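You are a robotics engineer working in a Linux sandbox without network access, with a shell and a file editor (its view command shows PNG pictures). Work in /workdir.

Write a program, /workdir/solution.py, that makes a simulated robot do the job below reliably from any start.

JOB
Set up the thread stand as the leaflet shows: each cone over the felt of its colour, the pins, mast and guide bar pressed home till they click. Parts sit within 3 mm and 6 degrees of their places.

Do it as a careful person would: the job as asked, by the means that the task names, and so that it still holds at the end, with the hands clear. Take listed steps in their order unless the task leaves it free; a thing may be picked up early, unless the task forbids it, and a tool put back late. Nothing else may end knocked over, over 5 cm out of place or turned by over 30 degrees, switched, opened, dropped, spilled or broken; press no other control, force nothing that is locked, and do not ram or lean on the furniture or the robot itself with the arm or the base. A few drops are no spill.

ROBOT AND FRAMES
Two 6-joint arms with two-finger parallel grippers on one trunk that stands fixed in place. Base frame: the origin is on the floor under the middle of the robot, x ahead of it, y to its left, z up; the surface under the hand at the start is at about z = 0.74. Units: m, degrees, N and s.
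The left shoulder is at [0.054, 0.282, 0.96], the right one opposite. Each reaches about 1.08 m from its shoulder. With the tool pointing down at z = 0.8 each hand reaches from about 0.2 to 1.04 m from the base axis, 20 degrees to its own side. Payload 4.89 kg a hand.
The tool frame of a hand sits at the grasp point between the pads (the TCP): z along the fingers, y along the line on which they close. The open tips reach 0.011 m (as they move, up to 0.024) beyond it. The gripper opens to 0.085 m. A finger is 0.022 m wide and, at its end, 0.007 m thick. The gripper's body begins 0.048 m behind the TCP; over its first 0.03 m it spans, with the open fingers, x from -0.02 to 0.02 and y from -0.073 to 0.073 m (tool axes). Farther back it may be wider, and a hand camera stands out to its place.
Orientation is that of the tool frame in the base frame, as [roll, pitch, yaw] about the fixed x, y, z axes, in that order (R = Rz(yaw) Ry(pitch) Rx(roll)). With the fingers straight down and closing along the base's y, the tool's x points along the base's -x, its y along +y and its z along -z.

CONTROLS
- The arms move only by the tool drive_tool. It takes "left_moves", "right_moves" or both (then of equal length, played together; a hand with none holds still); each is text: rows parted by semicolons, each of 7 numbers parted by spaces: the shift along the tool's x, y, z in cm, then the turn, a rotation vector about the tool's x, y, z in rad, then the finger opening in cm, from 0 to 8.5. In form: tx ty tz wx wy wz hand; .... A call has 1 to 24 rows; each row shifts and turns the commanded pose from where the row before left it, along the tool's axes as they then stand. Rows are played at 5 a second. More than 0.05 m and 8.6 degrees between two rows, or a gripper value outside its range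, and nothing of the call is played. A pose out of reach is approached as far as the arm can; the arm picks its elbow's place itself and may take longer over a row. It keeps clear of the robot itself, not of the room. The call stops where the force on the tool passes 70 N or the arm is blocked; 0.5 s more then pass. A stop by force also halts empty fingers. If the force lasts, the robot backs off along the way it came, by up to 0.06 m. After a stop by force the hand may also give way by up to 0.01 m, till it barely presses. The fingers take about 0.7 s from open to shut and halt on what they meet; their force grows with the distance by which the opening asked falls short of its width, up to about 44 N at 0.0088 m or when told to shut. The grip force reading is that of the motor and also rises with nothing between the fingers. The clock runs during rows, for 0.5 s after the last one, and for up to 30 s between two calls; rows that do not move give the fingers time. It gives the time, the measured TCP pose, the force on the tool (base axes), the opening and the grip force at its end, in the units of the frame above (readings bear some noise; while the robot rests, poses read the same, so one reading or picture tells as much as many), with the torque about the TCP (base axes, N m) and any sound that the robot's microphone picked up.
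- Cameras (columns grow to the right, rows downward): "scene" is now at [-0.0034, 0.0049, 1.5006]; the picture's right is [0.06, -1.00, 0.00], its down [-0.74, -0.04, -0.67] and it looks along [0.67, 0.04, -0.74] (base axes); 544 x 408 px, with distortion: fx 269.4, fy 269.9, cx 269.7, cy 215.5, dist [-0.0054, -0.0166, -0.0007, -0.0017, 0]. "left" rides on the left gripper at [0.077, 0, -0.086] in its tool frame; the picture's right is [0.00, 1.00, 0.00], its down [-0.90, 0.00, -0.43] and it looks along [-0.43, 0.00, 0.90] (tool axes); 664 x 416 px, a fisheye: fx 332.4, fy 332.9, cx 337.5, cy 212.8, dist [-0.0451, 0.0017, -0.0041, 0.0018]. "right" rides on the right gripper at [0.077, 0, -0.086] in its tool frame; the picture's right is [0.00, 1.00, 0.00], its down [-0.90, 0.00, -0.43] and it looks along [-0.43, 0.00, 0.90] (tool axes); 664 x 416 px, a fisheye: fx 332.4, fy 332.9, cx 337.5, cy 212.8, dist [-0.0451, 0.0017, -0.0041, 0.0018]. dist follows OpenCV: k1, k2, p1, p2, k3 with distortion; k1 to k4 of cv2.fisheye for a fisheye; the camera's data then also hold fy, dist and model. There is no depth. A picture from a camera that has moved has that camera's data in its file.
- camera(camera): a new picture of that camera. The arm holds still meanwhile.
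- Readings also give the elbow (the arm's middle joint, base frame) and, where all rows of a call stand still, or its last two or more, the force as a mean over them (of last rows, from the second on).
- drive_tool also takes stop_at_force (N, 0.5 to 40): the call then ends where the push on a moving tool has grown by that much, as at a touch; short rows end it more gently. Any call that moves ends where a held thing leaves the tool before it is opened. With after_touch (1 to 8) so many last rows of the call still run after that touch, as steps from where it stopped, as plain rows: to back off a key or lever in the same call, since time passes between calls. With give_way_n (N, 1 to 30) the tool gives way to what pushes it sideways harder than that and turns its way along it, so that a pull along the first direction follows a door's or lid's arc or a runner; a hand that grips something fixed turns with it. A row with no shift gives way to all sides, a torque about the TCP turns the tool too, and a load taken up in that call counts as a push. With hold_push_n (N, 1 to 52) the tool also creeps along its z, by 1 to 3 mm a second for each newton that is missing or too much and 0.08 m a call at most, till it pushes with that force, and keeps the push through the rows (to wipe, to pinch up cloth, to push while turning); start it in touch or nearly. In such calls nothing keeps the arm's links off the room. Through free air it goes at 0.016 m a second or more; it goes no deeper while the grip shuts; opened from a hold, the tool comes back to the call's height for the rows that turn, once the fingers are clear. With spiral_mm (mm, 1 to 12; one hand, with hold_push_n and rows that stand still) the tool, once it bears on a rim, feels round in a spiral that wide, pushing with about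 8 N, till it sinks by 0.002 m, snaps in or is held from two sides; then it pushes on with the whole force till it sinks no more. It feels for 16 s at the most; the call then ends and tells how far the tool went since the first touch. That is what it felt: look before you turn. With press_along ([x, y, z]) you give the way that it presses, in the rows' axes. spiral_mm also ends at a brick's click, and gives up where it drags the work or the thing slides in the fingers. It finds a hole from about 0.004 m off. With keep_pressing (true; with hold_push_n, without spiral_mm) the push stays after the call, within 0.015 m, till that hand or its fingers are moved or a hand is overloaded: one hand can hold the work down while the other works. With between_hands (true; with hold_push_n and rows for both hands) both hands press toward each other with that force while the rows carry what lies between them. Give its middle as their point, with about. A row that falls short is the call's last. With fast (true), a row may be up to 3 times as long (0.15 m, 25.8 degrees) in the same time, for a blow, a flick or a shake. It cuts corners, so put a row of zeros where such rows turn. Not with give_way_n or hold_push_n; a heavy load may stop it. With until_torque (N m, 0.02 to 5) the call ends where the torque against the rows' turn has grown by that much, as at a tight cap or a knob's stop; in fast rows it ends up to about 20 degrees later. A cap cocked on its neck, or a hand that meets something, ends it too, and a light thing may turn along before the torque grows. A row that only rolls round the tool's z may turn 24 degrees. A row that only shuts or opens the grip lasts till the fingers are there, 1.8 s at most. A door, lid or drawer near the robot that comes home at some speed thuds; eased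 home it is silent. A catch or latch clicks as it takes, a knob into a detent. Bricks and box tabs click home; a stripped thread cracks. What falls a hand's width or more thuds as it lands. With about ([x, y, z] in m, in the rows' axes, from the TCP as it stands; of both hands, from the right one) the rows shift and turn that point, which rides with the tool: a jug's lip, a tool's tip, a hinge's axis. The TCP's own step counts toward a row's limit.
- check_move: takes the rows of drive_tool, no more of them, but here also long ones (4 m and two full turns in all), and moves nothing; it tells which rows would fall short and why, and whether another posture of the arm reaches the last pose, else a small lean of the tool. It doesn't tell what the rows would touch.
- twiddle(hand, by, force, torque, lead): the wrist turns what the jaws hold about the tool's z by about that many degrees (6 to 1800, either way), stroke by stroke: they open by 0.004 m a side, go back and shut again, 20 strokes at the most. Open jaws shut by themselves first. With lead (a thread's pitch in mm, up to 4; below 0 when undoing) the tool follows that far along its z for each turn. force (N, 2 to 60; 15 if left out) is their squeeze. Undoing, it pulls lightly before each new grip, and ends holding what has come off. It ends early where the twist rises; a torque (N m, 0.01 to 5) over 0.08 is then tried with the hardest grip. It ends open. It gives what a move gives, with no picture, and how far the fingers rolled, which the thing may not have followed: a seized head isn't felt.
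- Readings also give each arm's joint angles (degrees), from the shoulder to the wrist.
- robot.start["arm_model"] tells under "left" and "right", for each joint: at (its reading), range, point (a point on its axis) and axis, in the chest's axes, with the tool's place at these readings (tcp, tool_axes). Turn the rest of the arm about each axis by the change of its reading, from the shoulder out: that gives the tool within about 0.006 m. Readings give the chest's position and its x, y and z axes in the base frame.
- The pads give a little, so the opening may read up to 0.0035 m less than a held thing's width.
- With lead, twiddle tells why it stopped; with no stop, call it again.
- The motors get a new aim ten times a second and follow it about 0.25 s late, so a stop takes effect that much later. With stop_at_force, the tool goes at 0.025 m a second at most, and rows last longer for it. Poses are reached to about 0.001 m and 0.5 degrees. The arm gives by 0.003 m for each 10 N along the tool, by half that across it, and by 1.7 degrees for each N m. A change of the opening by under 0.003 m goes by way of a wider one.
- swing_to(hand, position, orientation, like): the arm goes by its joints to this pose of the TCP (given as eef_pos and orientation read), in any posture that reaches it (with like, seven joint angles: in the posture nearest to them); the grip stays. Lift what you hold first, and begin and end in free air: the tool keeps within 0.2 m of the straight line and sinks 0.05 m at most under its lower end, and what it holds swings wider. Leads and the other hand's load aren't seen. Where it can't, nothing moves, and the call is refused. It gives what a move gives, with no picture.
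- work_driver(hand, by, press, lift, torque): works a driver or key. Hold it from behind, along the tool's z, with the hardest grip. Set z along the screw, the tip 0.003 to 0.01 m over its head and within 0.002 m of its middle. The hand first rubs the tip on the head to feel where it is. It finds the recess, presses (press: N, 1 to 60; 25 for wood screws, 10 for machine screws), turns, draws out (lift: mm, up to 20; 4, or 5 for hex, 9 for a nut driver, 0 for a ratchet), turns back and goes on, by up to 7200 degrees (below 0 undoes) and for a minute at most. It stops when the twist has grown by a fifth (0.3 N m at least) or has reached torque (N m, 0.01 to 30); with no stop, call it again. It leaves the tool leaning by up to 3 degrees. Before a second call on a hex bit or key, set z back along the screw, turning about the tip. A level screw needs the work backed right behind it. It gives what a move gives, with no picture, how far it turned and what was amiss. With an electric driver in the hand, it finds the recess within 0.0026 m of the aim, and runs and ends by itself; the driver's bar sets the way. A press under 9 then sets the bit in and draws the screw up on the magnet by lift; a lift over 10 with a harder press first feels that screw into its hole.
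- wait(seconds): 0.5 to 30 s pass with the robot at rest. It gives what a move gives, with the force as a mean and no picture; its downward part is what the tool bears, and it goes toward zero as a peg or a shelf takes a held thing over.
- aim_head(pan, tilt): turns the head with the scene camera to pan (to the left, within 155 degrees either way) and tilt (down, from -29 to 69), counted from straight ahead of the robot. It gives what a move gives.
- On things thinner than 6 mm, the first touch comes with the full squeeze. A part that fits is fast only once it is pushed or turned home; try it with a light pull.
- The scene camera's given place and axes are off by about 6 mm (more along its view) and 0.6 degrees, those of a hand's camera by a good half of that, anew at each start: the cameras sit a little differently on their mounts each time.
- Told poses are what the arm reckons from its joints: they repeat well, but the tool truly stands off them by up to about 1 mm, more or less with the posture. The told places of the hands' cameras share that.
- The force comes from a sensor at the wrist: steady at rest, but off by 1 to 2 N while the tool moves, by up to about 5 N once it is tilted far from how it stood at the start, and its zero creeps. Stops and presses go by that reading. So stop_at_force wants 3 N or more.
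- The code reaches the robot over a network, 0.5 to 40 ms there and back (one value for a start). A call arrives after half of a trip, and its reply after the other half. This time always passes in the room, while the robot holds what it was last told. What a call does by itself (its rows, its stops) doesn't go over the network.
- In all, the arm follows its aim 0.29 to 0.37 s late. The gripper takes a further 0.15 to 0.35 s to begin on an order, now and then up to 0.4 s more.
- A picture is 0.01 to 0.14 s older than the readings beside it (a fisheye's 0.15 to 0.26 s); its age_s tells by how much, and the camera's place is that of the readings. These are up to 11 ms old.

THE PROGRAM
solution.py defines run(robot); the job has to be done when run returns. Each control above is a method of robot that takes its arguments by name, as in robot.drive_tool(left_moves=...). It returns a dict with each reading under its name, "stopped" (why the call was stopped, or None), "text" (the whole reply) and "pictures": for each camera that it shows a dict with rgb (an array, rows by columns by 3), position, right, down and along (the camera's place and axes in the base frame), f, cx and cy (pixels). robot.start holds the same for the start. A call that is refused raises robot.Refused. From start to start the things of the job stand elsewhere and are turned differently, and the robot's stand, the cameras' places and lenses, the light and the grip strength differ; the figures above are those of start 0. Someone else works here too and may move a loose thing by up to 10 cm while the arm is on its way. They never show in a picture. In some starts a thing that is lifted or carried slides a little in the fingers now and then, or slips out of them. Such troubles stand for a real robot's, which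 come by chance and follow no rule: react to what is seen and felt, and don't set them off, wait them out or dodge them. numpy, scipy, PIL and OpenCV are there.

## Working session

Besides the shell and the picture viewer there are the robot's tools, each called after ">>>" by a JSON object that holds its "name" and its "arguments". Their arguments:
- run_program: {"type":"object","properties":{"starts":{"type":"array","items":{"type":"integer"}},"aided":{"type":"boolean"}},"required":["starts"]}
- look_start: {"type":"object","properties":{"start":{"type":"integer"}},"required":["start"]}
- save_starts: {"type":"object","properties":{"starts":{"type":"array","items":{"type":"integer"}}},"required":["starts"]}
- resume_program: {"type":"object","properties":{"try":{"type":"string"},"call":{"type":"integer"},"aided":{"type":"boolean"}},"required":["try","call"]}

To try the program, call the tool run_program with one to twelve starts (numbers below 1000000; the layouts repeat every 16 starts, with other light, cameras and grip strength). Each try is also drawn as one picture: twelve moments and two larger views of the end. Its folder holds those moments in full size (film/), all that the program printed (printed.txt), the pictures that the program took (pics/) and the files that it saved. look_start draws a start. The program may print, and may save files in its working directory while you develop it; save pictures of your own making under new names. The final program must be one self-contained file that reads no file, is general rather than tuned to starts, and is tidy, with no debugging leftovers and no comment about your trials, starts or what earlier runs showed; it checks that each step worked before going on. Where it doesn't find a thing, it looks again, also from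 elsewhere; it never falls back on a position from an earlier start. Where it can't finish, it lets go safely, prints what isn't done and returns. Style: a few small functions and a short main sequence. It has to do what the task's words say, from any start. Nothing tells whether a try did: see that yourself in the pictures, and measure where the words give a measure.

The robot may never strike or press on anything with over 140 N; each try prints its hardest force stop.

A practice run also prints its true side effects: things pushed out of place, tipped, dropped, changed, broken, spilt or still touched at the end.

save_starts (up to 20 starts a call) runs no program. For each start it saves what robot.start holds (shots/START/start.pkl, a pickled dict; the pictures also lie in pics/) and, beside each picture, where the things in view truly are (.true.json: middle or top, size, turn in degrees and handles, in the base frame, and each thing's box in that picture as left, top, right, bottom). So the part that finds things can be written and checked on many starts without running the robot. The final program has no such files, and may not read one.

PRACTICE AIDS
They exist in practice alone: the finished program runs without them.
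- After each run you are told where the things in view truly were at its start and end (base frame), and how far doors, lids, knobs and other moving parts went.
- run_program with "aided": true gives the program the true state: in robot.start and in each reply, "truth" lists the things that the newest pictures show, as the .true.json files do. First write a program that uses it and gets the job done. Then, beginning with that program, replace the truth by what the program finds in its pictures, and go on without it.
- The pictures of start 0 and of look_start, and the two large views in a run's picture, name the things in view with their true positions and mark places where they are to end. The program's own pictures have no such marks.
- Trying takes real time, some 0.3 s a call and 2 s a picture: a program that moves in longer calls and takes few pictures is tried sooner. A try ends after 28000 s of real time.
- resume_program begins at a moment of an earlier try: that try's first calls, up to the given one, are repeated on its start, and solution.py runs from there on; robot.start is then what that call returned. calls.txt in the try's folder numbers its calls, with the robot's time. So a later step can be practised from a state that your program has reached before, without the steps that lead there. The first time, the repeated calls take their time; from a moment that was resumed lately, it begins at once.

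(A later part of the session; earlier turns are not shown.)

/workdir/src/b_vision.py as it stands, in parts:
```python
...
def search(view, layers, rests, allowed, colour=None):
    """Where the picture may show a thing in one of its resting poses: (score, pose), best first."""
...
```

```bash
cd /workdir && cat src/e_work.py src/z_debug.py dev/build.py dev/load.py
```

```text
# ---------------------------------------------------------------- picking and fitting

@dataclass
class Way:
    """How a kind of part is handled (metres)."""
    seat: float      # height of its underside over the table when it is home
    stroke: float    # from first meeting its socket or pin to home
    tips: float      # height of the fingertips on it
    width: float     # its width between the pads
    opening: float   # the fingers' opening round it
    turns: int       # in how many turns about its axis it looks the same
    clicks: bool


WAYS = {"pin": Way(0.0065, 0.012, 0.066, 0.008, 0.034, 24, True),
        "holder": Way(0.021, 0.0905, 0.021, 0.023, 0.05, 24, False),
        "cone": Way(0.024, 0.0875, 0.043, 0.042, 0.072, 24, False),
        "cap": Way(0.092, 0.0195, 0.0045, 0.017, 0.042, 24, False),
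        "mast": Way(0.0065, 0.012, 0.105, 0.008, 0.034, 2, True),
        "bar": Way(0.156, 0.0115, 0.003, 0.018, 0.04, 2, True)}


def way_of(kind):
    return WAYS[kind.split()[-1]]


def grasp(kind, lean):
    """The tool's pose in the part's frame, leaning about the line on which the fingers close."""
    way, slant = way_of(kind), np.radians(lean)
    aside = np.clip(0.012 * np.sin(slant), -0.006, 0.006)
    height = way.tips + 0.005 * np.cos(slant) + (0.011 - abs(aside)) * abs(np.sin(slant))
    return (frame((0, 0, height)) @ turn("y", -lean) @ FINGERS_DOWN
            @ frame((-aside, 0, 0.005 - fingertip(way.width))))


def strain(arm, tool, rise, opening, cloud):
    """How awkward it is for a hand to be at a pose and to rise from it; 100 and more: not at all."""
    poses = [tool, raised(tool, rise)]
    spare = min(arm.posture(pose)[0] for pose in poses)
    if spare < 0:
        return 1000.0
    gap = min(arm.clearance(pose, opening, cloud) for pose in poses)
    return (abs(arm.posture(tool)[1]) / 120 + 2 * ramp(spare, 0.015, 0)
            + 8 * ramp(gap, 0.025, 0) ** 2 + 100 * (gap < 0.003))


def best_placing(world, arm, kind, seat, grip, cloud):
    """The easiest turn of the part on its seat: (strain, the seat turned so)."""
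    way, options = way_of(kind), []
    for spin in np.arange(way.turns) * 360 / way.turns:
        goal = seat @ turn("z", spin)
        tool = world.base.pose @ goal @ inv(grip)
        along_row = abs(tool[:3, 1] @ world.base.pose[:3, 1])
        options.append((strain(arm, tool, way.stroke + 0.02, way.opening, cloud) + along_row, goal))
    return min(options, key=lambda option: option[0])


def stack_cloud(world, part, seat):
    """All obstacles but the part itself and what it is put onto."""
    under = [other for other in world.parts if other.carrier is world.base
             and np.linalg.norm((other.place - seat)[:2, 3]) < 0.01]
    return world.cloud(but=[part] + under)


def plan(world, part, seat):
    """Choose the hand and its pose on the part: (arm, tool in the part's frame, sideways tip)."""
    way, options = way_of(part.kind), []
    around, at_seat = world.cloud(but=[part]), stack_cloud(world, part, seat)
    spins = {"mast": (0, 180, 90, 270)}.get(part.kind, np.arange(way.turns) * 360 / way.turns)
    for slant in (0, 8, 16, 24, 30, 36):
        if options and min(option[0] for option in options) < slant / 5:
            break
        for arm in world.arms:
            placings = {}
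            for spin in spins:
                for lean, tip in [(slant, 0)] if part.kind != "bar" else [(0, slant), (0, -slant)]:
                    hold = turn("z", spin) @ grasp(part.kind, lean)
                    cost = strain(arm, tipped(part.pose @ hold, tip), 0.06, way.opening, around)
                    if cost >= 100:
                        continue
                    key = spin % (360 / way.turns)
                    if key not in placings:
                        placings[key] = best_placing(world, arm, part.kind, seat, inv(hold), at_seat)[0]
                    cost += placings[key] + slant / 5 + (key != 0)
                    options.append((cost, arm, hold, tip))
    if not options or min(option[0] for option in options) >= 100:
        raise Trouble(f"no hand can take the {part.kind} to its place")
    cost, *choice = min(options, key=lambda option: option[0])
    log(f"plan {part.kind}: {choice[0].name} cost {cost:.1f} lean {180 - tilt_of(choice[1]):.0f} tip {choice[2]} roll {choice[0].posture(part.pose @ choice[1])[1]:.0f}")  #D
    return choice


def tipped(tool, degrees):
    """The tool tipped sideways about its fingertips, the lower finger no deeper than before."""
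    tips = frame((0, 0, 0.022))
    return raised(tool @ tips @ turn("x", degrees) @ inv(tips), 0.02 * abs(np.sin(np.radians(degrees))))


def measure_part(world, view, part):
    """Update the place of a part from a close picture; False if it isn't there."""
    layers, before = LOOKS[part.kind], part.pose
    if part.carrier:
        pose, share = refine(view, layers, before, (2, 2, 0.3, 0.05, 0.05, 0.05), (5, 3, 3))
        if share > 0.6:
            part.place = inv(part.carrier.pose) @ pose
        log_thing("measured", part, share, pose)  #D
        return share > 0.6
    score, pose = world.spot(view, part, near=before)
    if score < 0.3:
        log_thing("unseen", part, score)  #D
        return False
    if pose[:3, 0] @ before[:3, 0] < 0:
        pose = pose @ turn("z", 180)
    pose, share = refine(view, layers, pose, FLAT if part.kind in YAW_STEPS else ROUND)
    if share > 0.45:
        part.place = pose
    log_thing(f"measured ({score:.2f})", part, share, pose)  #D
    return share > 0.45


def pick(world, part, seat):
    """Look at a part from close by, take it and lift it clear; gives the arm."""
    way = way_of(part.kind)
    rise = CORNERS[part.kind][:, 2].max() - way.tips + 0.025
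    for _ in range(4):
        arm, hold, tip = plan(world, part, seat)
        planned = part.pose
        arm.opening = way.opening
        world.go(arm, raised(tipped(planned @ hold, tip), rise))
        if not measure_part(world, arm.look(), part):
            if not part.carrier:
                raise Trouble(f"the {part.kind} is not where it was")
            inspect_carrier(world, arm, part.carrier)
        elif apart(part.pose, planned) < 0.012:
            break
    else:
        raise Trouble(f"the {part.kind} does not stay put")
    tool = tipped(part.pose @ hold, tip)
    arm.move([raised(tool, rise - 0.02)], 0.015)
    if arm.drive([tool], 0.008, stop_at_force=6):
        arm.drive([raised(arm.pose, rise)])
        raise Trouble(f"the fingers met something beside the {part.kind}")
    arm.set_fingers(0)
    arm.grip = inv(hold if tip else inv(part.pose) @ arm.pose)
    log_grip("shut", arm, part)  #D
    if not way.width - 0.004 < arm.gap < way.width + 0.008:
        arm.set_fingers(way.opening)
        arm.drive([raised(arm.pose, rise)])
        raise Trouble(f"the fingers did not get the {part.kind}")
    arm.part, part.place, part.carrier = part, None, None
    arm.move([raised(arm.pose, 0.016)], 0.006)
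    arm.move([raised(arm.pose, 0.02)], 0.02)
    return arm


def measure_grip(arm, view):
    """Update how the held part sits in the fingers."""
    layers, pivot = LOOKS[arm.part.kind], arm.pose @ frame((0, 0, 0.012))
    slides = sorted(((x, 0, z) for x in np.arange(-0.009, 0.01, 0.003) for z in (0, 0.005, 0.01)),
                    key=np.linalg.norm)
    poses = [arm.pose @ frame(slide) @ arm.grip for slide in slides]
    pose, share = best_fit(view, layers, poses, (2, 0.7, 0.5, 0.1, 0.4, 0.3), (6, 3, 3), pivot)
    log_grip(f"in hand {share:.2f}", arm, arm.part, pose)  #D
    if share > 0.45:
        arm.grip = inv(arm.pose) @ pose
    view.hide(placed(pose, layers))


def align(world, arm, seat):
    """Bring the held part just over its seat, by pictures of both; gives the seat's pose."""
    way = way_of(arm.part.kind)
    for _ in range(4):
        part, arm.part = arm.part, None
        spun = best_placing(world, arm, part.kind, seat, arm.grip, stack_cloud(world, part, seat))[1]
        arm.part = part
        world.go(arm, raised(world.base.pose @ spun @ inv(arm.grip), way.stroke + 0.014))
        view = arm.look()
        measure_grip(arm, view)
        base = measure_carrier(world, view, world.base)
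        if base is None:
            inspect_carrier(world, arm, world.base)
        elif np.linalg.norm((arm.pose @ arm.grip - base @ spun)[:2, 3]) < 0.008:
            return base @ spun
    raise Trouble("the base does not stay put")


def lower(arm, goal):
    """Lower the held part till it meets something; gives how far it then is above the goal."""
    left = (arm.pose @ arm.grip - goal)[2, 3]
    arm.drive([raised(arm.aim, -left - 0.008)], 0.005, stop_at_force=4)
    log_grip("lowered", arm, arm.part, goal=goal)  #D
    return (arm.pose @ arm.grip - goal)[2, 3]


def press(arm, force):
    arm.drive([], still=8, hold_push_n=force, press_along=list(-arm.pose[2, :3]))


POKES = [(0, 0)] + [(r * np.cos(a), r * np.sin(a)) for r, n in ((0.0014, 6), (0.0028, 12))
                    for a in np.arange(n) * 2 * np.pi / n]


def insert(arm, goal):
    """Lower the part onto its seat, feeling for the hole if need be, and press it home."""
    kind = arm.part.kind
    way = way_of(kind)
    arm.heard = ""
    for poke in POKES:
        over_it = shifted(goal @ inv(arm.grip), (*poke, way.stroke + 0.004))
        arm.move([raised(arm.aim, max((over_it - arm.aim)[2, 3], 0)), over_it], 0.015)
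        left = lower(arm, goal)
        if left < way.stroke - (0.003 if way.clicks else 0.008):
            break
    else:
        raise Trouble(f"the {kind} does not go in")
    if left < -0.006:
        raise Trouble(f"the {kind} has missed its seat")
    if way.clicks:
        for force in (25, 35):
            if "snap" not in arm.heard:
                press(arm, force)
                log_grip("pressed", arm, arm.part, goal=goal)  #D
        if "snap" not in arm.heard:
            raise Trouble(f"the {kind} did not click")


def release(world, arm, seat):
    part, way = arm.part, way_of(arm.part.kind)
    arm.part, part.place, part.carrier = None, seat, world.base
    arm.set_fingers(way.opening)
    top = max(CORNERS[part.kind][:, 2].max(), 0 if way.clicks else way.stroke)
    arm.move([raised(arm.pose, top - way.tips + 0.025)], 0.02)
    view = arm.look()
    measure_carrier(world, view, world.base)
    pose, share = refine(view, LOOKS[part.kind], part.pose, (2, 2, 1, 0.05, 0.05, 2), (5, 3, 3))
    log_thing("seated", part, share, pose)  #D


def let_go(world, arm):
    if arm.part:
        arm.part = None
        arm.set_fingers(0.06)


def fit(world, kind, seat):
    part = max((p for p in world.parts if p.kind == kind and p.carrier is not world.base), key=lambda p: p.known)
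    for _ in range(4):
        try:
            if not part.known:
                for arm in world.arms:
                    world.park(arm)
                score, pose = world.spot(world.overview(), part)
                if score < 0.36:
                    raise Trouble(f"the {kind} is not to be seen")
                part.place = pose
            arm = pick(world, part, seat)
            insert(arm, align(world, arm, seat))
            release(world, arm, seat)
            return True
        except Trouble as trouble:
            print(f"{kind}: {trouble}")
            log("TROUBLE", kind, trouble)  #D
            for arm in world.arms:
                held = arm.part  #D
                let_go(world, arm)
                if held and not log_fall(world, arm, held): return False  #D
            if not part.carrier:
                part.place = None
    return False


def steps():
    """The leaflet's steps: (kind of part, its seat on the base)."""
    row_of = [(kind.format(colour), at) for kind in ("pin", "holder", "{} cone", "cap")
              for colour, at in FELTS.items()]
    return [(kind, frame((x / 1000, y / 1000, way_of(kind).seat)))
            for kind, (x, y) in row_of + [("mast", SLOT), ("bar", SLOT)]]


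def run(robot):
    robot = Logged(robot)  #D
    world = World(robot)
    prepare(world)
    for kind, seat in steps():
        if not fit(world, kind, seat):
            print("not done:", kind)
            break
    for arm in world.arms:
        world.park(arm)
    log_all(world.overview()); robot.save()  #D


# ---- development logging (stripped from the final program)
import pickle, time
NAMES={'thread stand base':'base','black cone holder':'holder','blue spool cap':'cap','spool pin':'pin','flat mast':'mast','orange guide bar':'bar','wooden pin block':'block',**{c+' thread cone':c+' cone' for c in FELTS}}
DBG=dict(truth=[],clock=0,calls=0,views=[])
np.set_printoptions(precision=4,suppress=True,linewidth=200)
class Logged:
    def __init__(s,r): s.r=r; s.start=r.start; s.Refused=r.Refused
    def __getattr__(s,n):
        def f(**k):
            rep=getattr(s.r,n)(**k); DBG['calls']+=1; DBG['clock']=rep.get('clock',DBG['clock'])
            if n=='camera': DBG['truth']=rep.get('truth') or []
            return rep
        return f
    def save(s): pickle.dump(DBG['views'],open('views.pkl','wb'))
def log(*a):
    if DBG.get('offline'): return print(*a)
    with open('log.txt','a') as f: print(f"[{DBG['calls']} {DBG['clock']:.0f}s]",*a,file=f)
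def nearest_truth(kind,pose):
    c=apply(pose,(0,0,CORNERS[kind][:,2].max()/2))
    T=[o for o in DBG['truth'] if NAMES.get(o['name'])==kind]
    if not T: return None,None
    o=min(T,key=lambda o:np.linalg.norm(c-o['centre'])); return o,(c-o['centre'])*1000
def log_thing(tag,thing,score,pose=None):
    pose=pose if pose is not None else (thing.pose if thing.known else None)
    if pose is None: return log(tag,thing.kind,f'{score:.2f} unknown')
    o,e=nearest_truth(thing.kind,pose)
    s=f" err {e.round(1)} yaw {(yaw_of(pose)-o['yaw']+90)%180-90:.1f} tilt {o['tilt']}" if o else ''
    log(tag,thing.kind,f'{score:.2f}',pose[:3,3].round(4),f'{yaw_of(pose):.1f}'+s)
def log_grip(tag,arm,part,pose=None,goal=None):
    now=arm.pose@arm.grip; s=f'gap {arm.gap} F {arm.force}'
    if pose is not None:
        d=inv(arm.pose)@pose@inv(arm.grip); s+=f' shift {(arm.pose[:3,:3].T@(pose-now)[:3,3]*1000).round(1)} rot {np.degrees(rotvec_of(d)).round(1)}'
        o,e=nearest_truth(part.kind,pose)
        if o: s+=f" err(tool) {(arm.pose[:3,:3].T@e).round(1)} prior err {(arm.pose[:3,:3].T@nearest_truth(part.kind,now)[1]).round(1)} tilt {o['tilt']} vs {tilt_of(pose):.1f}"
    if goal is not None: s+=f' off {((now-goal)[:3,3]*1000).round(1)}'
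    log(tag,part.kind,s,arm.heard)
def log_drive(arm,reply,options):
    if reply.get('heard') or (reply['stopped'] and not options) or 'spiral_mm' in options:
        log('  drive',arm.name,arm.pose[:3,3].round(3),'gap',arm.gap,'heard',reply.get('heard'),'|',(reply['stopped'] or '')[:150],reply.get(f'the {arm.name} tool went since the first touch',''))
def log_view(arm,reply,view):
    DBG['views'].append(dict(n=DBG['calls'],cam=arm.name if arm else 'scene',truth=DBG['truth'],lens={k:v for k,v in view.lens.items() if k!='rgb'},cam_pose=view.pose,
        pose=arm and arm.pose,gap=arm and arm.gap,kind=arm and arm.part and arm.part.kind,fallen=DBG.get('fallen'),grip=arm and arm.grip))
    pickle.dump(DBG['views'],open('views.pkl','wb'))
def log_all(view):
    log('truth',[(NAMES.get(o['name'],o['name']),o['centre'],o['tilt']) for o in DBG['truth']])
def log_fall(world,arm,part):
    at=arm.pose[:3,3].copy(); DBG['fallen']=part.kind
    world.robot.wait(seconds=2); arm.look()
    for a in world.arms: world.park(a)
    world.overview()
    T=[o for o in DBG['truth'] if NAMES.get(o['name'])==part.kind and all(np.linalg.norm(p.pose[:2,3]-o['centre'][:2])>0.012 for p in world.parts if p.kind==part.kind and p.known)]
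    log('FALL',part.kind,'hand at',at,T)
    c=np.array(T[0]['centre']) if T else at
    if T and T[0]['tilt']<4 and T[0]['foot_top_z'][0]<0.742: return True
    arm.opening=0.085
    for h,z in ((0,1.0),(70,0.92),(-70,0.92)):
        try: world.go(arm,over(world,arm,c,h,z)); arm.look()
        except Trouble as t: log(t)
    DBG['fallen']=None
    return False
import glob,sys,re
final=len(sys.argv)>1 and sys.argv[1]=='final'
s=''.join(open(f).read() for f in sorted(glob.glob('/workdir/src/[a-y]_*.py' if final else '/workdir/src/[a-z]_*.py')))
if final: s=''.join(l for l in s.splitlines(True) if not l.rstrip().endswith('#D'))
open('/workdir/solution.py','w').write(s); compile(s,'solution.py','exec'); print(len(s.splitlines()),'lines')
import sys,glob,pickle,json,time
sys.path.insert(0,'/workdir/dev')
exec(''.join(open(f).read() for f in sorted(glob.glob('/workdir/src/[a-z]_*.py'))))
DBG['offline']=True
from geo import load
np.set_printoptions(precision=4,suppress=True,linewidth=160)
NAMES={'thread stand base':'base','black cone holder':'holder','blue spool cap':'cap','spool pin':'pin','flat mast':'mast','orange guide bar':'bar','wooden pin block':'block',**{c+' thread cone':c+' cone' for c in FELTS}}
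def tpose(o): return frame([*o['centre'][:2],o['foot_top_z'][0]])@turn('z',o['yaw'])
def overlay(view,layers,im=None,k=3,edges=True):
    if im is None: im=cv2.resize(view.lens['rgb'][:,:,::-1],None,fx=k,fy=k,interpolation=cv2.INTER_CUBIC)
    n,P,px,nr=contour(view,layers)
    for p in px: cv2.circle(im,tuple(np.int32((p+.5)*k*16-8)),14,(255,0,255),-1,cv2.LINE_AA,4)
    return im
from PIL import Image
def views(run):
    V=pickle.load(open(f'/workdir/runs/{run}/views.pkl','rb')); out={}
    files=sorted((f for f in glob.glob(f'/workdir/runs/{run}/pics/*.png') if not f.split('/')[-1].startswith('000_')),key=lambda f:int(f.split('/')[-1].split('_')[0]))
    for v,f in zip(V,files):
        assert v['cam'] in f.split('/')[-1]
        v['run']=run; v['file']=f; out[v['n']]=v
    return out
def getview(v):
    f=v['file']
    view=View(dict(v['lens'],rgb=np.array(Image.open(f).convert('RGB')))); view.pose=v['cam_pose']
    if v['cam']!='scene': hide_fingers(view,v['pose'],v['gap'])
    return view
def hide_fingers(view,pose,gap):
    boxes = hand_boxes(gap)
    fingers = [piece + middle for middle, half in boxes[[0, 3, 4, 5, 6, 7, 8]]
               for piece in brick(*half[:2] * 2000, -half[2] * 1000, half[2] * 1000)]
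    view.hide(placed(pose, [(None, fingers)]))

def grid(ims,out,cols):
    h=max(i.shape[0] for i in ims); w=max(i.shape[1] for i in ims)
    ims=[np.pad(i,((0,h-i.shape[0]),(0,w-i.shape[1]),(0,0))) for i in ims]
    while len(ims)%cols: ims.append(np.zeros_like(ims[0]))
    cv2.imwrite(out,np.vstack([np.hstack(ims[i:i+cols]) for i in range(0,len(ims),cols)]))
class FakeRobot:
    def __init__(s,start=0): s.start=pickle.load(open(f'/workdir/shots/{start}/start.pkl','rb'))
```

```bash
cd /workdir && cat runs/007_start5/log.txt | cut -c1-230 | head -150; grep -h -B6 -A3 FALL runs/007_start*/log.txt | cut -c1-330
```

```text
[4 6s] survey base 0.80 [0.46  0.025 0.74 ] 84.0 err [ 0.  -5.   0.2] yaw 0.0 tilt 0
[4 6s] survey block 0.51 [0.6833 0.2009 0.74  ] -96.0
[4 6s] survey bar 0.66 [0.7236 0.3152 0.74  ] 156.0 err [ 6.6 -5.8  0. ] yaw -2.0 tilt 0
[4 6s] survey yellow cone 0.58 [ 0.6419 -0.0532  0.74  ] 0.0 err [ 5.9 -6.2 -0. ] yaw -76.0 tilt 0
[4 6s] survey green cone 0.51 [ 0.7768 -0.2494  0.74  ] 0.0 err [  7.8 -10.4   0. ] yaw 22.0 tilt 0
[4 6s] survey red cone 0.58 [ 0.4547 -0.2402  0.74  ] 0.0 err [ 2.7 -6.2  0. ] yaw 67.0 tilt 0
[4 6s] survey cap 0.82 [0.6679 0.1019 0.74  ] 0.0 err [ 3.9 -6.1  0. ] yaw -58.0 tilt 0
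[4 6s] survey cap 0.81 [ 0.8116 -0.1713  0.74  ] 0.0 err [ 1.6 -7.3 -0. ] yaw 3.0 tilt 0
[4 6s] survey cap 0.76 [ 0.8346 -0.0743  0.74  ] 0.0 err [ 1.6 -6.3 -0. ] yaw -1.0 tilt 0
[4 6s] survey holder 0.60 [0.5662 0.3427 0.74  ] 0.0 err [ 3.2 -5.3 -0. ] yaw 22.0 tilt 0
[4 6s] survey holder 0.59 [0.4496 0.217  0.74  ] 0.0 err [ 1.6 -4.   0. ] yaw 84.0 tilt 0
[4 6s] survey holder 0.55 [0.7448 0.1124 0.74  ] 0.0 err [ 1.8 -6.6  0. ] yaw -82.0 tilt 0
[4 6s] travel right [0.46  0.025 0.97 ] cost 0.53 top 1.050
[7 17s] carrier base 1.00 [0.4631 0.0294 0.7393] 84.2 err [ 3.1 -0.6 -0.4] yaw 0.2 tilt 0
[7 17s] travel right [0.463 0.029 0.87 ] cost 0.10 top 0.969
[10 22s] carrier base 1.00 [0.4614 0.0281 0.7398] 84.1 err [ 1.4 -1.9  0.1] yaw 0.1 tilt 0
[10 22s] travel right [0.461 0.028 0.87 ] cost 0.00 top 0.870
[13 26s] carrier base 1.00 [0.4626 0.0296 0.7394] 84.2 err [ 2.6 -0.4 -0.3] yaw 0.2 tilt 0
[13 26s] travel right [0.463 0.03  0.87 ] cost 0.00 top 0.870
[16 31s] carrier base 1.00 [0.4617 0.0312 0.7394] 84.1 err [ 1.7  1.2 -0.4] yaw 0.1 tilt 0
[16 31s] calibration right [ 0.58 -0.65 -1.07] [0.04 0.1  0.05] [0.2  0.36 0.55]
[16 31s] calibrated base 1.00 [0.4613 0.0297 0.74  ] 84.1 err [ 1.3 -0.3  0.3] yaw 0.1 tilt 0
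[16 31s] travel right [ 0.36 -0.42  1.05] cost 0.64 top 1.050
[17 36s] travel left [0.461 0.03  0.97 ] cost 0.48 top 1.049
[20 41s] carrier base 1.00 [0.4605 0.0335 0.7401] 83.8 err [0.5 3.5 0.3] yaw -0.2 tilt 0
[20 41s] travel left [0.461 0.034 0.87 ] cost 0.10 top 0.968
[23 46s] carrier base 1.00 [0.4651 0.0314 0.7402] 83.8 err [5.1 1.4 0.5] yaw -0.2 tilt 0
[23 46s] travel left [0.465 0.031 0.87 ] cost 0.01 top 0.870
[26 50s] carrier base 0.99 [0.4601 0.0336 0.7404] 83.8 err [0.1 3.6 0.7] yaw -0.2 tilt 0
[26 50s] travel left [0.46  0.034 0.87 ] cost 0.01 top 0.870
[29 55s] carrier base 1.00 [0.4573 0.0289 0.7401] 83.8 err [-2.7 -1.1  0.4] yaw -0.2 tilt 0
[29 55s] calibration left [-3.33  3.18  1.6 ] [ 0.11  0.21 -0.75] [0.16 0.31 0.47]
[29 55s] calibrated base 1.00 [0.4615 0.0294 0.74  ] 84.6 err [ 1.5 -0.6  0.2] yaw 0.6 tilt 0
[29 55s] travel left [0.36 0.42 1.05] cost 0.58 top 1.050
[31 59s] head 0.79 [ 0.21 -0.01  0.13]
[31 59s] survey base 0.80 [0.4603 0.0289 0.74  ] 84.0 err [ 0.3 -1.1  0.3] yaw 0.0 tilt 0
[31 59s] survey block 0.51 [0.684  0.2056 0.74  ] -96.0
[31 59s] survey bar 0.67 [0.7193 0.3189 0.74  ] 156.0 err [ 2.3 -2.1  0. ] yaw -2.0 tilt 0
[31 59s] survey yellow cone 0.59 [ 0.6424 -0.049   0.74  ] 0.0 err [ 6.4 -2.   0. ] yaw -76.0 tilt 0
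[31 59s] survey green cone 0.52 [ 0.7767 -0.2445  0.74  ] 0.0 err [ 7.7 -5.5 -0. ] yaw 22.0 tilt 0
[31 59s] survey red cone 0.58 [ 0.4549 -0.2361  0.74  ] 0.0 err [ 2.9 -2.1  0. ] yaw 67.0 tilt 0
[31 59s] survey cap 0.82 [ 0.8117 -0.1664  0.74  ] 0.0 err [ 1.7 -2.4  0. ] yaw 3.0 tilt 0
[31 59s] survey cap 0.81 [0.6679 0.1064 0.74  ] 0.0 err [ 3.9 -1.6 -0. ] yaw -58.0 tilt 0
[31 59s] survey cap 0.75 [ 0.8354 -0.0704  0.74  ] 0.0 err [ 2.4 -2.4  0. ] yaw -1.0 tilt 0
[31 59s] survey holder 0.61 [0.5668 0.3476 0.74  ] 0.0 err [ 3.8 -0.4  0. ] yaw 22.0 tilt 0
[31 59s] survey holder 0.59 [0.4498 0.2213 0.74  ] 0.0 err [1.8 0.3 0. ] yaw 84.0 tilt 0
[31 59s] survey holder 0.55 [0.7454 0.1171 0.74  ] 0.0 err [ 2.4 -1.9 -0. ] yaw -82.0 tilt 0
[31 59s] travel left [0.684 0.206 0.98 ] cost 0.46 top 1.051
[34 71s] carrier block 0.69 [0.6745 0.2058 0.7401] -94.3 err [ 1.5 -1.2  0.1] yaw 0.7 tilt 0
[34 71s] plan pin: left cost 0.3 lean 0 tip 0 roll -4
[34 71s] travel left [0.585 0.213 0.906] cost 0.17 top 0.980
[37 82s] measured pin 0.97 [0.5858 0.2139 0.752 ] -94.3 err [ 1.8 -1.1  0.5] yaw 0.7 tilt 0
[40 87s] shut pin gap 0.0079 F [0.2 0.4 0. ] 
[42 89s] travel left [ 0.466 -0.06   0.862] cost 0.60 top 0.910
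[45 94s] in hand 0.95 pin gap 0.0079 F [ 0.1  0.  -0.5] shift [ 0.4 -0.5  0.1] rot [ 0.  0. -0.] err(tool) [-1.8 -0.6  0.1] prior err [-2.2 -0.1 -0. ] tilt 0 vs 0.4 
[45 94s] carrier base 1.00 [0.4604 0.0295 0.7399] 84.7 err [ 0.4 -0.5  0.2] yaw 0.7 tilt 0
[47 96s] lowered pin gap 0.0079 F [ 0.1 -0.2 -3.3] off [1.3 0.2 5.8] 
[48 98s]   drive left [ 0.469 -0.059  0.825] gap 0.0079 heard snap |  
[48 98s] pressed pin gap 0.0079 F [-0.7  2.5 13.7] off [  2.7  -0.1 -11.3] snap
[52 102s] carrier base 1.00 [0.4603 0.0293 0.74  ] 84.7 err [ 0.3 -0.7  0.3] yaw 0.7 tilt 0
[52 102s] seated pin 0.89 [ 0.4663 -0.0597  0.7465] 84.7 err [ 1.3 -0.7 -0. ] yaw 0.7 tilt 1
[52 102s] plan pin: left cost 0.2 lean 0 tip 0 roll -3
[52 102s] travel left [0.64  0.208 0.906] cost 0.34 top 0.906
[55 106s] measured pin 0.95 [0.6402 0.2091 0.752 ] -94.3 err [ 2.2 -0.9  0.5] yaw 0.7 tilt 0
[58 111s] shut pin gap 0.0079 F [ 0.3  0.7 -0.1] snap
[60 113s] travel left [0.474 0.029 0.863] cost 0.54 top 0.910
[63 117s] in hand 1.00 pin gap 0.0079 F [ 0.  -0.1 -0.2] shift [-0.5 -0.4  0. ] rot [0. 0. 0.] err(tool) [-1.9 -0.2  0.3] prior err [-1.4  0.1  0.3] tilt 0 vs 0.3 snap
[63 117s] carrier base 1.00 [0.4613 0.0295 0.7402] 84.6 err [ 1.3 -0.5  0.4] yaw 0.6 tilt 0
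[65 120s] lowered pin gap 0.0079 F [ 0.1 -0.4 -3.2] off [0.2 0.5 6. ] 
[66 122s]   drive left [0.477 0.029 0.828] gap 0.0079 heard snap |  
[66 122s] pressed pin gap 0.0079 F [-1.6  2.6 15.2] off [ 2.4 -0.2 -9.2] snap
[70 126s] carrier base 1.00 [0.4613 0.0294 0.7401] 84.7 err [ 1.3 -0.6  0.4] yaw 0.7 tilt 0
[70 126s] seated pin 1.00 [0.4762 0.028  0.7464] 84.7 err [ 2.2 -1.  -0.1] yaw 1.7 tilt 0
[70 126s] plan pin: left cost 0.2 lean 0 tip 0 roll -3
[70 126s] travel left [0.694 0.204 0.906] cost 0.30 top 0.906
[73 130s] measured pin 1.00 [0.6948 0.2044 0.752 ] -94.3 err [ 1.8 -0.6  0.5] yaw 0.7 tilt 0
[76 135s] shut pin gap 0.0079 F [ 0.1  0.2 -0.1] snap
[78 137s] travel left [0.484 0.115 0.862] cost 0.53 top 0.910
[81 141s] in hand 0.98 pin gap 0.0079 F [ 0.1  0.1 -0.4] shift [ 0.  -1.5  0.1] rot [ 0.  0. -0.] err(tool) [-1.9 -0.6 -0.6] prior err [-1.9  0.9 -0.7] tilt 0 vs 0.0 snap
[81 141s] carrier base 0.99 [0.4623 0.0291 0.7399] 84.6 err [ 2.3 -0.9  0.2] yaw 0.6 tilt 0
[83 144s] lowered pin gap 0.0079 F [ 0.2  0.2 -3. ] off [1.2 0.1 5.8] 
[84 146s]   drive left [0.487 0.116 0.826] gap 0.0079 heard snap |  
[84 146s] pressed pin gap 0.0079 F [-0.3  1.7 13. ] off [  2.5   0.2 -10.2] snap
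[88 150s] carrier base 1.00 [0.4623 0.0289 0.74  ] 84.6 err [ 2.3 -1.1  0.2] yaw 0.6 tilt 0
[88 150s] seated pin 1.00 [0.4852 0.1153 0.7464] 84.7 err [ 2.2 -0.7  0.9] yaw 0.7 tilt 0
[88 150s] plan holder: left cost 0.8 lean 0 tip 0 roll 7
[88 150s] travel left [0.567 0.348 0.823] cost 0.36 top 0.909
[91 154s] measured (0.65) holder 0.90 [0.5645 0.3472 0.7401] 0.0 err [ 1.5 -0.8  0.1] yaw 22.0 tilt 0
[94 159s] shut holder gap 0.0221 F [ 0.1 -0.1  0. ] snap
[96 161s] travel left [ 0.467 -0.06   0.91 ] cost 0.80 top 0.935
[99 166s] in hand 0.90 holder gap 0.0221 F [-0.6  0.1  0. ] shift [-0.6 -0.5  0.1] rot [ 0. -0.  0.] err(tool) [-2.1  0.3  0.4] prior err [-1.5  0.8  0.3] tilt 0 vs 0.4 snap
[99 166s] carrier base 1.00 [0.4605 0.0293 0.74  ] 84.6 err [ 0.5 -0.7  0.3] yaw 0.6 tilt 0
[101 172s] lowered holder gap 0.0221 F [0.5 0.1 0. ] off [ 0.5 -0.  -0.3] 
[105 176s] carrier base 1.00 [0.4603 0.0294 0.74  ] 84.6 err [ 0.3 -0.6  0.2] yaw 0.6 tilt 0
[105 176s] seated holder 0.88 [ 0.4663 -0.0593  0.7608] 84.7 err [ 1.3 -1.3 -0.2] yaw -37.3 tilt 0
[105 176s] plan holder: right cost 0.8 lean 0 tip 0 roll 3
[105 176s] travel left [0.36 0.42 1.05] cost 0.64 top 1.050
[106 181s] travel right [0.45  0.221 0.823] cost 0.87 top 1.048
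[110 189s] measured (0.58) holder 0.89 [0.4495 0.2212 0.7401] -0.0 err [1.5 0.2 0.1] yaw 84.0 tilt 0
[113 193s] shut holder gap 0.0241 F [ 0.2 -0.2 -0.2] 
[115 195s] travel right [0.474 0.028 0.91 ] cost 0.58 top 0.935
[118 199s] in hand 0.99 holder gap 0.0241 F [ 0.2 -0.4  0. ] shift [-0.9 -1.3 -0.6] rot [ 0.   0.2 -0. ] err(tool) [-1.6 -1.2  0.2] prior err [-0.6  0.1  0.8] tilt 1 vs 0.3 
[118 199s] carrier base 0.99 [0.4615 0.0297 0.7401] 84.1 err [ 1.5 -0.3  0.3] yaw 0.1 tilt 0
[120 205s] lowered holder gap 0.0238 F [ 0.1 -0.1  0.6] off [0.2 0.6 0.1] 
[124 209s] carrier base 1.00 [0.4614 0.0297 0.74  ] 84.2 err [ 1.4 -0.3  0.3] yaw 0.2 tilt 0
[124 209s] seated holder 0.85 [0.475  0.0283 0.7613] 84.0 err [ 1.  -0.7  0.3] yaw -9.0 tilt 0
[124 209s] plan holder: right cost 1.0 lean 0 tip 0 roll -31
[124 209s] travel right [0.745 0.117 0.823] cost 0.36 top 0.900
[127 214s] measured (0.60) holder 0.91 [0.7443 0.1186 0.7401] 0.0 err [ 1.3 -0.4  0.1] yaw -82.0 tilt 0
[130 217s] shut holder gap 0.0224 F [0.2 0.  0. ] 
[132 220s] travel right [0.484 0.116 0.91 ] cost 0.64 top 0.935
[135 224s] in hand 0.93 holder gap 0.0224 F [ 0.3 -0.1  0.2] shift [-1.1 -0.6 -0.1] rot [0. 0. 0.] err(tool) [-1.3 -1.1  0. ] prior err [-0.2 -0.5  0.1] tilt 0 vs 0.0 
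[135 224s] carrier base 1.00 [0.4617 0.03   0.7398] 84.1 err [ 1.7 -0.   0.1] yaw 0.1 tilt 0
[137 230s] lowered holder gap 0.0224 F [ 0.4 -0.2  0.1] off [0.3 0.2 0. ] 
[141 234s] carrier base 1.00 [0.4617 0.0296 0.7398] 84.1 err [ 1.7 -0.4  0.1] yaw 0.1 tilt 0
[141 234s] seated holder 0.86 [0.485  0.1154 0.7609] 84.2 err [ 1.  -0.6 -0.1] yaw 22.2 tilt 0
[141 234s] plan yellow cone: left cost 0.6 lean 0 tip 0 roll 1
[141 234s] travel right [ 0.36 -0.42  1.05] cost 0.70 top 1.050
[142 239s] travel left [ 0.642 -0.049  0.855] cost 0.74 top 1.051
[145 246s] measured (0.79) yellow cone 0.93 [ 0.6377 -0.0481  0.7398] -0.0 err [ 1.7 -1.  -0.2] yaw -76.0 tilt 0
[148 250s] shut yellow cone gap 0.0419 F [-0.4  0.3 -0.2] 
[150 252s] travel left [ 0.466 -0.06   0.93 ] cost 0.55 top 0.955
[153 256s] in hand 0.84 yellow cone gap 0.0419 F [ 0.1 -0.1 -0.5] shift [-0.4 -0.4 -0.2] rot [ 0. -0.  0.] err(tool) [-2.3  0.2  0.2] prior err [-1.9  0.6  0.4] tilt 1 vs 0.5 
[153 256s] carrier base 1.00 [0.4606 0.0295 0.7401] 84.6 err [ 0.6 -0.5  0.4] yaw 0.6 tilt 0
[155 262s] lowered yellow cone gap 0.0419 F [-0.2  0.1 -0.1] off [ 1.2  1.  -0.1] 
[159 266s] carrier base 1.00 [0.4602 0.0297 0.7401] 84.6 err [ 0.2 -0.3  0.3] yaw 0.6 tilt 0
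[159 266s] seated yellow cone 0.62 [ 0.4667 -0.0586  0.7636] 84.8 err [ 1.7 -1.6 -0.4] yaw 13.8 tilt 0
[159 266s] plan green cone: right cost 0.7 lean 0 tip 0 roll 3
[159 266s] travel left [0.36 0.42 1.05] cost 0.64 top 1.050
[160 271s] travel right [ 0.777 -0.244  0.855] cost 0.65 top 1.051
[163 277s] measured (0.83) green cone 0.98 [ 0.7706 -0.2395  0.74  ] 0.0 err [ 1.6 -0.5 -0. ] yaw 22.0 tilt 0
[166 282s] shut green cone gap 0.0409 F [-0.3 -0.5  0. ] 
[168 284s] travel right [0.474 0.028 0.931] cost 0.78 top 0.956
[171 289s] in hand 0.97 green cone gap 0.0409 F [ 0.3 -0.4 -0.4] shift [-0.6 -0.8 -0.4] rot [ 0.1 -0.2 -0. ] err(tool) [-2.  -0.9  0.1] prior err [-1.5 -0.1  0.5] tilt 1 vs 0.3 
[171 289s] carrier base 0.99 [0.4617 0.0299 0.7402] 84.2 err [ 1.7 -0.1  0.4] yaw 0.2 tilt 0
[173 295s] lowered green cone gap 0.0403 F [0.4 0.2 0.2] off [ 0.6  1.3 -0.2] 
[177 299s] carrier base 0.97 [0.4616 0.0297 0.7403] 84.2 err [ 1.6 -0.3  0.5] yaw 0.2 tilt 0
[177 299s] seated green cone 0.72 [0.4756 0.0289 0.7637] 84.3 err [ 1.6 -1.1 -0.3] yaw 82.3 tilt 0
[177 299s] plan red cone: left cost 0.7 lean 0 tip 0 roll -4
[177 299s] travel right [ 0.36 -0.42  1.05] cost 0.62 top 1.050
[178 304s] travel left [ 0.455 -0.236  0.855] cost 0.86 top 1.050
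[182 311s] measured (0.78) red cone 0.97 [ 0.4532 -0.2348  0.7398] 0.0 err [ 1.2 -0.8 -0.2] yaw 67.0 tilt 0
[185 316s] shut red cone gap 0.0403 F [ 0.1 -0.4  0. ] 
[187 318s] travel left [0.484 0.117 0.93 ] cost 0.73 top 0.955
[190 323s] in hand 0.88 red cone gap 0.0403 F [ 0.  -0.1 -0.5] shift [-0.4  0.5 -0.2] rot [-0.  -0.1 -0. ] err(tool) [-2.2 -0.2  0.6] prior err [-1.9 -0.7  0.7] tilt 1 vs 0.2 
[190 323s] carrier base 0.99 [0.4623 0.0291 0.7401] 84.6 err [ 2.3 -0.9  0.3] yaw 0.6 tilt 0
[192 328s] lowered red cone gap 0.0403 F [ 0.2 -0.2  0.5] off [-0.4 -0.6 -0.4] 
[196 332s] carrier base 0.96 [0.4624 0.0291 0.7403] 84.6 err [ 2.4 -0.9  0.5] yaw 0.6 tilt 0
[196 332s] seated red cone 0.68 [0.4838 0.1148 0.7636] 84.6 err [ 1.8 -1.2 -0.4] yaw -37.4 tilt 0
[196 332s] plan cap: right cost 0.3 lean 0 tip 0 roll -6
[128 225s] measured (0.70) holder 0.92 [0.8266 0.4277 0.7399] -0.0 err [ 0.6 -0.3 -0.1] yaw -41.0 tilt 0
[131 229s] shut holder gap 0.0224 F [-0.2 -0.6  0.4] 
[133 231s] travel left [ 0.682 -0.032  0.91 ] cost 0.86 top 0.935
[134 234s]   drive left [0.79  0.313 0.935] gap 0.0 heard thud | stopped in row 9 (left hand): the held thing left the tool; the commanded pose is now the measured one 
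[134 234s] TROUBLE holder the holder slipped out of the fingers
[138 239s] travel left [0.36 0.42 1.05] cost 0.56 top 1.050
[140 243s] FALL holder hand at [0.791  0.3144 0.9346] [{'name': 'black cone holder', 'centre': [0.832, 0.391, 0.755], 'size': [0.048, 0.048, 0.034], 'yaw': 175.0, 'tilt': 112, 'foot_top_z': [0.72, 0.791]}]
[140 243s] travel left [0.832 0.391 1.   ] cost 0.52 top 1.050
[143 249s] travel left [0.832 0.391 0.92 ] cost 0.08 top 1.000
[146 253s] travel left [0.832 0.391 0.92 ] cost 0.00 top 0.921
--
[111 202s] measured (0.62) holder 0.89 [0.5552 0.2058 0.74  ] 0.0 err [-0.8  0.8  0. ] yaw -73.0 tilt 0
[114 206s] shut holder gap 0.0242 F [-0.2 -0.4  0.7] snap
[116 209s] travel left [0.718 0.013 0.91 ] cost 0.63 top 0.935
[117 211s]   drive left [0.584 0.173 0.934] gap 0.0 heard None | stopped in row 7 (left hand): the held thing left the tool; the commanded pose is now the measured one 
[117 211s] TROUBLE holder the holder slipped out of the fingers
[121 216s] travel left [0.36 0.42 1.05] cost 0.45 top 1.050
[123 220s] FALL holder hand at [0.5829 0.1747 0.9348] [{'name': 'black cone holder', 'centre': [0.556, 0.207, 0.757], 'size': [0.048, 0.048, 0.034], 'yaw': -107.0, 'tilt': 0, 'foot_top_z': [0.74, 0.774]}]
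[124 220s] plan holder: left cost 0.8 lean 0 tip 0 roll 6
[124 220s] travel left [0.556 0.209 0.823] cost 0.51 top 1.049
[127 226s] measured (0.63) holder 0.90 [0.5559 0.2081 0.74  ] 0.0 err [-0.1  1.1  0. ] yaw -73.0 tilt 0
--
[148 292s] measured (0.80) yellow cone 0.95 [ 0.9488 -0.1676  0.7398] -0.0 err [-0.2 -0.6 -0.2] yaw 54.0 tilt 0
[151 297s] shut yellow cone gap 0.0405 F [0.3 0.3 1.1] 
[153 299s] travel right [0.66  0.212 0.932] cost 0.87 top 0.957
[154 303s]   drive right [0.719 0.072 0.956] gap 0.0 heard thud | stopped in row 15 (right hand): the held thing left the tool; the commanded pose is now the measured one 
[154 303s] TROUBLE yellow cone the yellow cone slipped out of the fingers
[158 308s] travel right [ 0.36 -0.42  1.05] cost 0.70 top 1.050
[160 313s] FALL yellow cone hand at [0.7201 0.0705 0.9572] [{'name': 'yellow thread cone', 'centre': [0.742, -0.048, 0.761], 'size': [0.051, 0.051, 0.068], 'yaw': 118.0, 'tilt': 94, 'foot_top_z': [0.726, 0.797]}]
[160 313s] travel right [ 0.742 -0.048  1.   ] cost 0.58 top 1.048
[163 319s] travel right [ 0.742 -0.048  0.92 ] cost 0.08 top 0.999
[166 324s] travel right [ 0.742 -0.048  0.92 ] cost 0.00 top 0.920
```

View /workdir/start0/pics/000_scene.png

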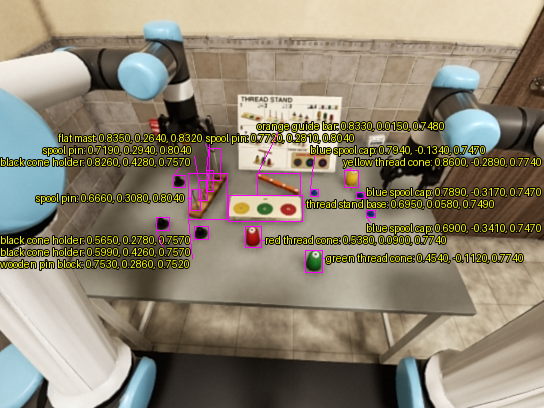

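```bash
cd /workdir && grep -h -E "pressed|lowered (mast|bar)" runs/007_start*/log.txt runs/005_start*/log.txt | cut -c1-120 | awk '{$1="";$2="";print}' | sort | head -70; for k in "measured" "seated" "in hand" "carrier"; do echo $k; grep -h "\] $k" runs/007_start*/log.txt | python3 -c "
import sys,re,collections
d=collections.defaultdict(list)
for l in sys.stdin:
    m=re.search(r'(pin|holder|cone|cap|mast|bar|base|block) (\d\.\d\d)',l) or re.search(r'hand (\d\.\d\d) (?:\w+ )?(pin|holder|cone|cap|mast|bar)',l)
    a,b=m.groups()
    if a[0].isdigit(): a,b=b,a
    d[a].append(float(b))
for k,v in d.items(): print('  ',k,len(v),sorted(v)[:6])
"; done; grep -h "plan" runs/007_start*/log.txt | grep -v "lean 0 tip 0" | cut -c1-100
```

```text
  lowered bar gap 0.018 F [-0.5 -0.1 0.1] off [ 0.5 0.3 -8.4]
  lowered bar gap 0.0182 F [ 0. -0.1 0.3] off [-0.1 -0.6 1.2] snap
  lowered bar gap 0.0189 F [-0.5 -0.5 -0.2] off [ 0.5 -0.1 -8.3]
  lowered mast gap 0.0147 F [ 0. -1. 1.3] off [ 2. -0.1 11.2]
  lowered mast gap 0.0147 F [ 0.1 -0.2 1.4] off [-2.9 2. 11.2]
  lowered mast gap 0.0147 F [ 0.1 -0.5 1. ] off [ 0.4 -0.1 11. ]
  lowered mast gap 0.0147 F [-0.1 -0.4 0.6] off [-0.3 1. 11.1]
  lowered mast gap 0.0147 F [-0.1 -0.5 1.2] off [ 2.5 2.7 11.2]
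  lowered mast gap 0.0147 F [-0.2 -0.2 0.7] off [ 1.9 -3.1 11.4]
  lowered mast gap 0.0147 F [-0.2 -0.5 0.8] off [-2.2 -1. 11.2]
  lowered mast gap 0.0147 F [-0.2 -0.6 0.4] off [ 2.8 2.2 11.3]
  lowered mast gap 0.0147 F [-0.3 -0.1 1.2] off [ 0.9 -2. 11.1]
  lowered mast gap 0.0147 F [-0.3 -0.2 0.6] off [ 0.6 2. 11.2]
  lowered mast gap 0.0147 F [-0.3 -0.2 1. ] off [-2.7 0.6 11.1]
  lowered mast gap 0.0147 F [-0.3 -0.5 1.1] off [-1.8 -3.1 11.4]
  lowered mast gap 0.0147 F [-0.3 -0.5 1.6] off [ 0.3 3. 11.2]
  lowered mast gap 0.0147 F [-0.4 -0.2 0.8] off [-0.5 -0.9 11.3]
  lowered mast gap 0.0147 F [-0.4 -0.2 0.9] off [ 2.2 -1.4 11.3]
  lowered mast gap 0.0147 F [-0.4 -0.4 0.9] off [ 2.3 -0.9 11.2]
  lowered mast gap 0.0147 F [-0.4 -0.7 0.6] off [ 1. -1. 11.2]
  lowered mast gap 0.0147 F [-0.5 -0.3 0.6] off [-0.4 -1.1 11.1]
  lowered mast gap 0.0147 F [-0.5 -0.4 0.9] off [-2. 1.6 11.4]
  lowered mast gap 0.0148 F [ 0.1 -0.6 1.3] off [ 0.9 -0.6 11.4]
  lowered mast gap 0.0148 F [ 0.2 -0.3 1.1] off [ 0.9 1.9 11.3]
  lowered mast gap 0.0148 F [ 0.4 -0.1 0.9] off [ 0.8 -1.3 11.3]
  lowered mast gap 0.0148 F [ 0.4 -0.1 1.2] off [-1.2 -1.2 11.3]
  lowered mast gap 0.0148 F [-0.1 -0.1 2.2] off [ 2.9 2.6 -0.8]
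  lowered mast gap 0.0148 F [-0.1 0. 1.8] off [-1.3 1.8 11.1]
  lowered mast gap 0.0148 F [-0.3 0.1 1.2] off [ 1.8 0. 11.3]
  lowered mast gap 0.0148 F [0.2 0. 0.9] off [ 0.6 -0.5 11.2]
  lowered mast gap 0.0148 F [0.3 0. 1.3] off [-0.4 0.2 11.2]
  lowered mast gap 0.0158 F [ 1.9 -0.1 -1.7] off [ 0.2 0.2 -0.5] snap
  pressed bar gap 0.018 F [-0.2 -0.4 -0.1] off [ 0.5 0.2 -104.6]
  pressed bar gap 0.018 F [-0.4 -0.4 -0.4] off [ 0.4 0.2 -56.4]
  pressed bar gap 0.0189 F [-0.2 -0.2 -0.2] off [ 0.7 0.1 -56.3]
  pressed bar gap 0.0189 F [-0.3 0. -0.4] off [ -0.2 -0.3 -103.7]
  pressed mast gap 0.0148 F [-1.9 0.5 24.3] off [ 4.8 2.4 -1. ]
  pressed mast gap 0.0148 F [-2.6 0. 34.3] off [ 6.8 2.4 -1.1]
  pressed pin gap 0.0076 F [-4.7 -0.1 24.3] off [ 0.2 -0.9 -0.4] snap
  pressed pin gap 0.0076 F [-4.7 0. 24.5] off [ 0.5 -0.6 -1.2] snap
  pressed pin gap 0.0077 F [-2. 1.8 24.9] off [2.3 0.2 0.2] snap
  pressed pin gap 0.0077 F [-2.2 2.7 24.8] off [ 1.4 0.1 -0.7] snap
  pressed pin gap 0.0077 F [-3.3 1.8 24. ] off [ 1.7 0.3 -0.7] snap
  pressed pin gap 0.0077 F [-4.1 2.9 24.4] off [1.6 0. 0.1] snap
  pressed pin gap 0.0077 F [-4.2 2. 16.4] off [ 0.9 -0.6 -8. ] snap
  pressed pin gap 0.0079 F [-0.3 1.7 13. ] off [ 2.5 0.2 -10.2] snap
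  pressed pin gap 0.0079 F [-0.7 2.5 13.7] off [ 2.7 -0.1 -11.3] snap
  pressed pin gap 0.0079 F [-1.6 2.6 15.2] off [ 2.4 -0.2 -9.2] snap
  pressed pin gap 0.008 F [-0.7 0.5 13.7] off [ 1. 1.2 -10.3] snap
  pressed pin gap 0.008 F [-2.2 1.6 25.3] off [ 2.4 0. -1. ] snap
  pressed pin gap 0.008 F [-2.6 1.9 25. ] off [ 2.1 -0.3 -0.9] snap
  pressed pin gap 0.008 F [-2.7 0.6 24.9] off [ 2.3 0.3 -1.5] snap
  pressed pin gap 0.008 F [-3.3 -1.9 25.7] off [ 0.2 0.8 -0.9] snap
  pressed pin gap 0.008 F [-3.3 1. 24.2] off [ 0.9 -0.5 -0.6] snap
  pressed pin gap 0.008 F [-3.4 2.9 24.3] off [ 1.5 -0.5 -1. ] snap
  pressed pin gap 0.008 F [-3.9 3. 24.6] off [-0. -1.2 -0.8] snap
  pressed pin gap 0.008 F [-4.6 1.5 16.5] off [ 0.9 -0.2 -8.3] snap
  pressed pin gap 0.008 F [-5.2 -1.4 24. ] off [ 0.6 0.9 -0.6] snap
  pressed pin gap 0.008 F [-5.3 1.4 25. ] off [ 0.2 -0.5 -0.8] snap
  pressed pin gap 0.0081 F [-2.8 2.1 25.6] off [ 1.3 -2.4 -0.7] snap
  pressed pin gap 0.0081 F [-3.2 2.1 24.9] off [ 0.7 -0.9 -1.1] snap
  pressed pin gap 0.0081 F [-3.5 0.3 23.3] off [ 0.9 -0.7 -0.3] snap
  pressed pin gap 0.0081 F [-3.6 -0.5 24.9] off [ 1.1 -0.9 -0.7] snap
  pressed pin gap 0.0081 F [-5.6 -0.3 24.4] off [ 1.6 -1.6 -1. ] snap
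  pressed pin gap 0.0081 F [-5.8 0.6 25.3] off [ 1.5 -2. -1.5] snap
  pressed pin gap 0.0082 F [-1.6 1. 23. ] off [ 2.9 0.4 -2.5] snap
  pressed pin gap 0.0082 F [-2.6 2. 22.7] off [ 2.3 -0.3 -1.8] snap
  pressed pin gap 0.0082 F [-3.5 2.2 22.8] off [ 2.4 -0.2 -2. ] snap
measured
   pin 24 [0.84, 0.88, 0.88, 0.88, 0.9, 0.9]
   holder 25 [0.87, 0.87, 0.88, 0.88, 0.88, 0.88]
   cone 21 [0.93, 0.95, 0.95, 0.96, 0.96, 0.97]
   cap 19 [0.87, 0.93, 0.95, 0.95, 0.96, 0.97]
   mast 21 [0.99, 0.99, 0.99, 1.0, 1.0, 1.0]
   bar 1 [0.76]
seated
   pin 24 [0.82, 0.87, 0.89, 0.89, 0.9, 0.9]
   holder 23 [0.77, 0.8, 0.81, 0.82, 0.84, 0.84]
   cone 18 [0.62, 0.66, 0.66, 0.67, 0.67, 0.67]
   cap 18 [0.93, 0.93, 0.95, 0.95, 0.96, 0.97]
   mast 1 [0.97]
   bar 1 [0.94]
in hand
   pin 24 [0.81, 0.81, 0.86, 0.87, 0.92, 0.92]
   holder 23 [0.89, 0.9, 0.9, 0.9, 0.92, 0.92]
   cone 18 [0.63, 0.8, 0.83, 0.84, 0.88, 0.9]
   cap 18 [0.85, 0.85, 0.89, 0.91, 0.91, 0.92]
   mast 1 [1.0]
   bar 1 [0.93]
carrier
   base 234 [0.72, 0.8, 0.81, 0.85, 0.87, 0.9]
   block 8 [0.69, 0.78, 0.79, 0.88, 0.91, 0.97]
[139 230s] plan yellow cone: right cost 5.4 lean 16 tip 0 roll -1
[144 243s] plan yellow cone: right cost 4.2 lean 16 tip 0 roll -0
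[234 387s] plan cap: right cost 6.9 lean 30 tip 0 roll -10
[229 396s] plan cap: left cost 1.8 lean 8 tip 0 roll -2
[134 238s] plan holder: left cost 4.3 lean 16 tip 0 roll -23
[143 279s] plan yellow cone: right cost 3.0 lean 8 tip 0 roll -8
[124 230s] plan holder: left cost 8.1 lean 24 tip 0 roll 27
```

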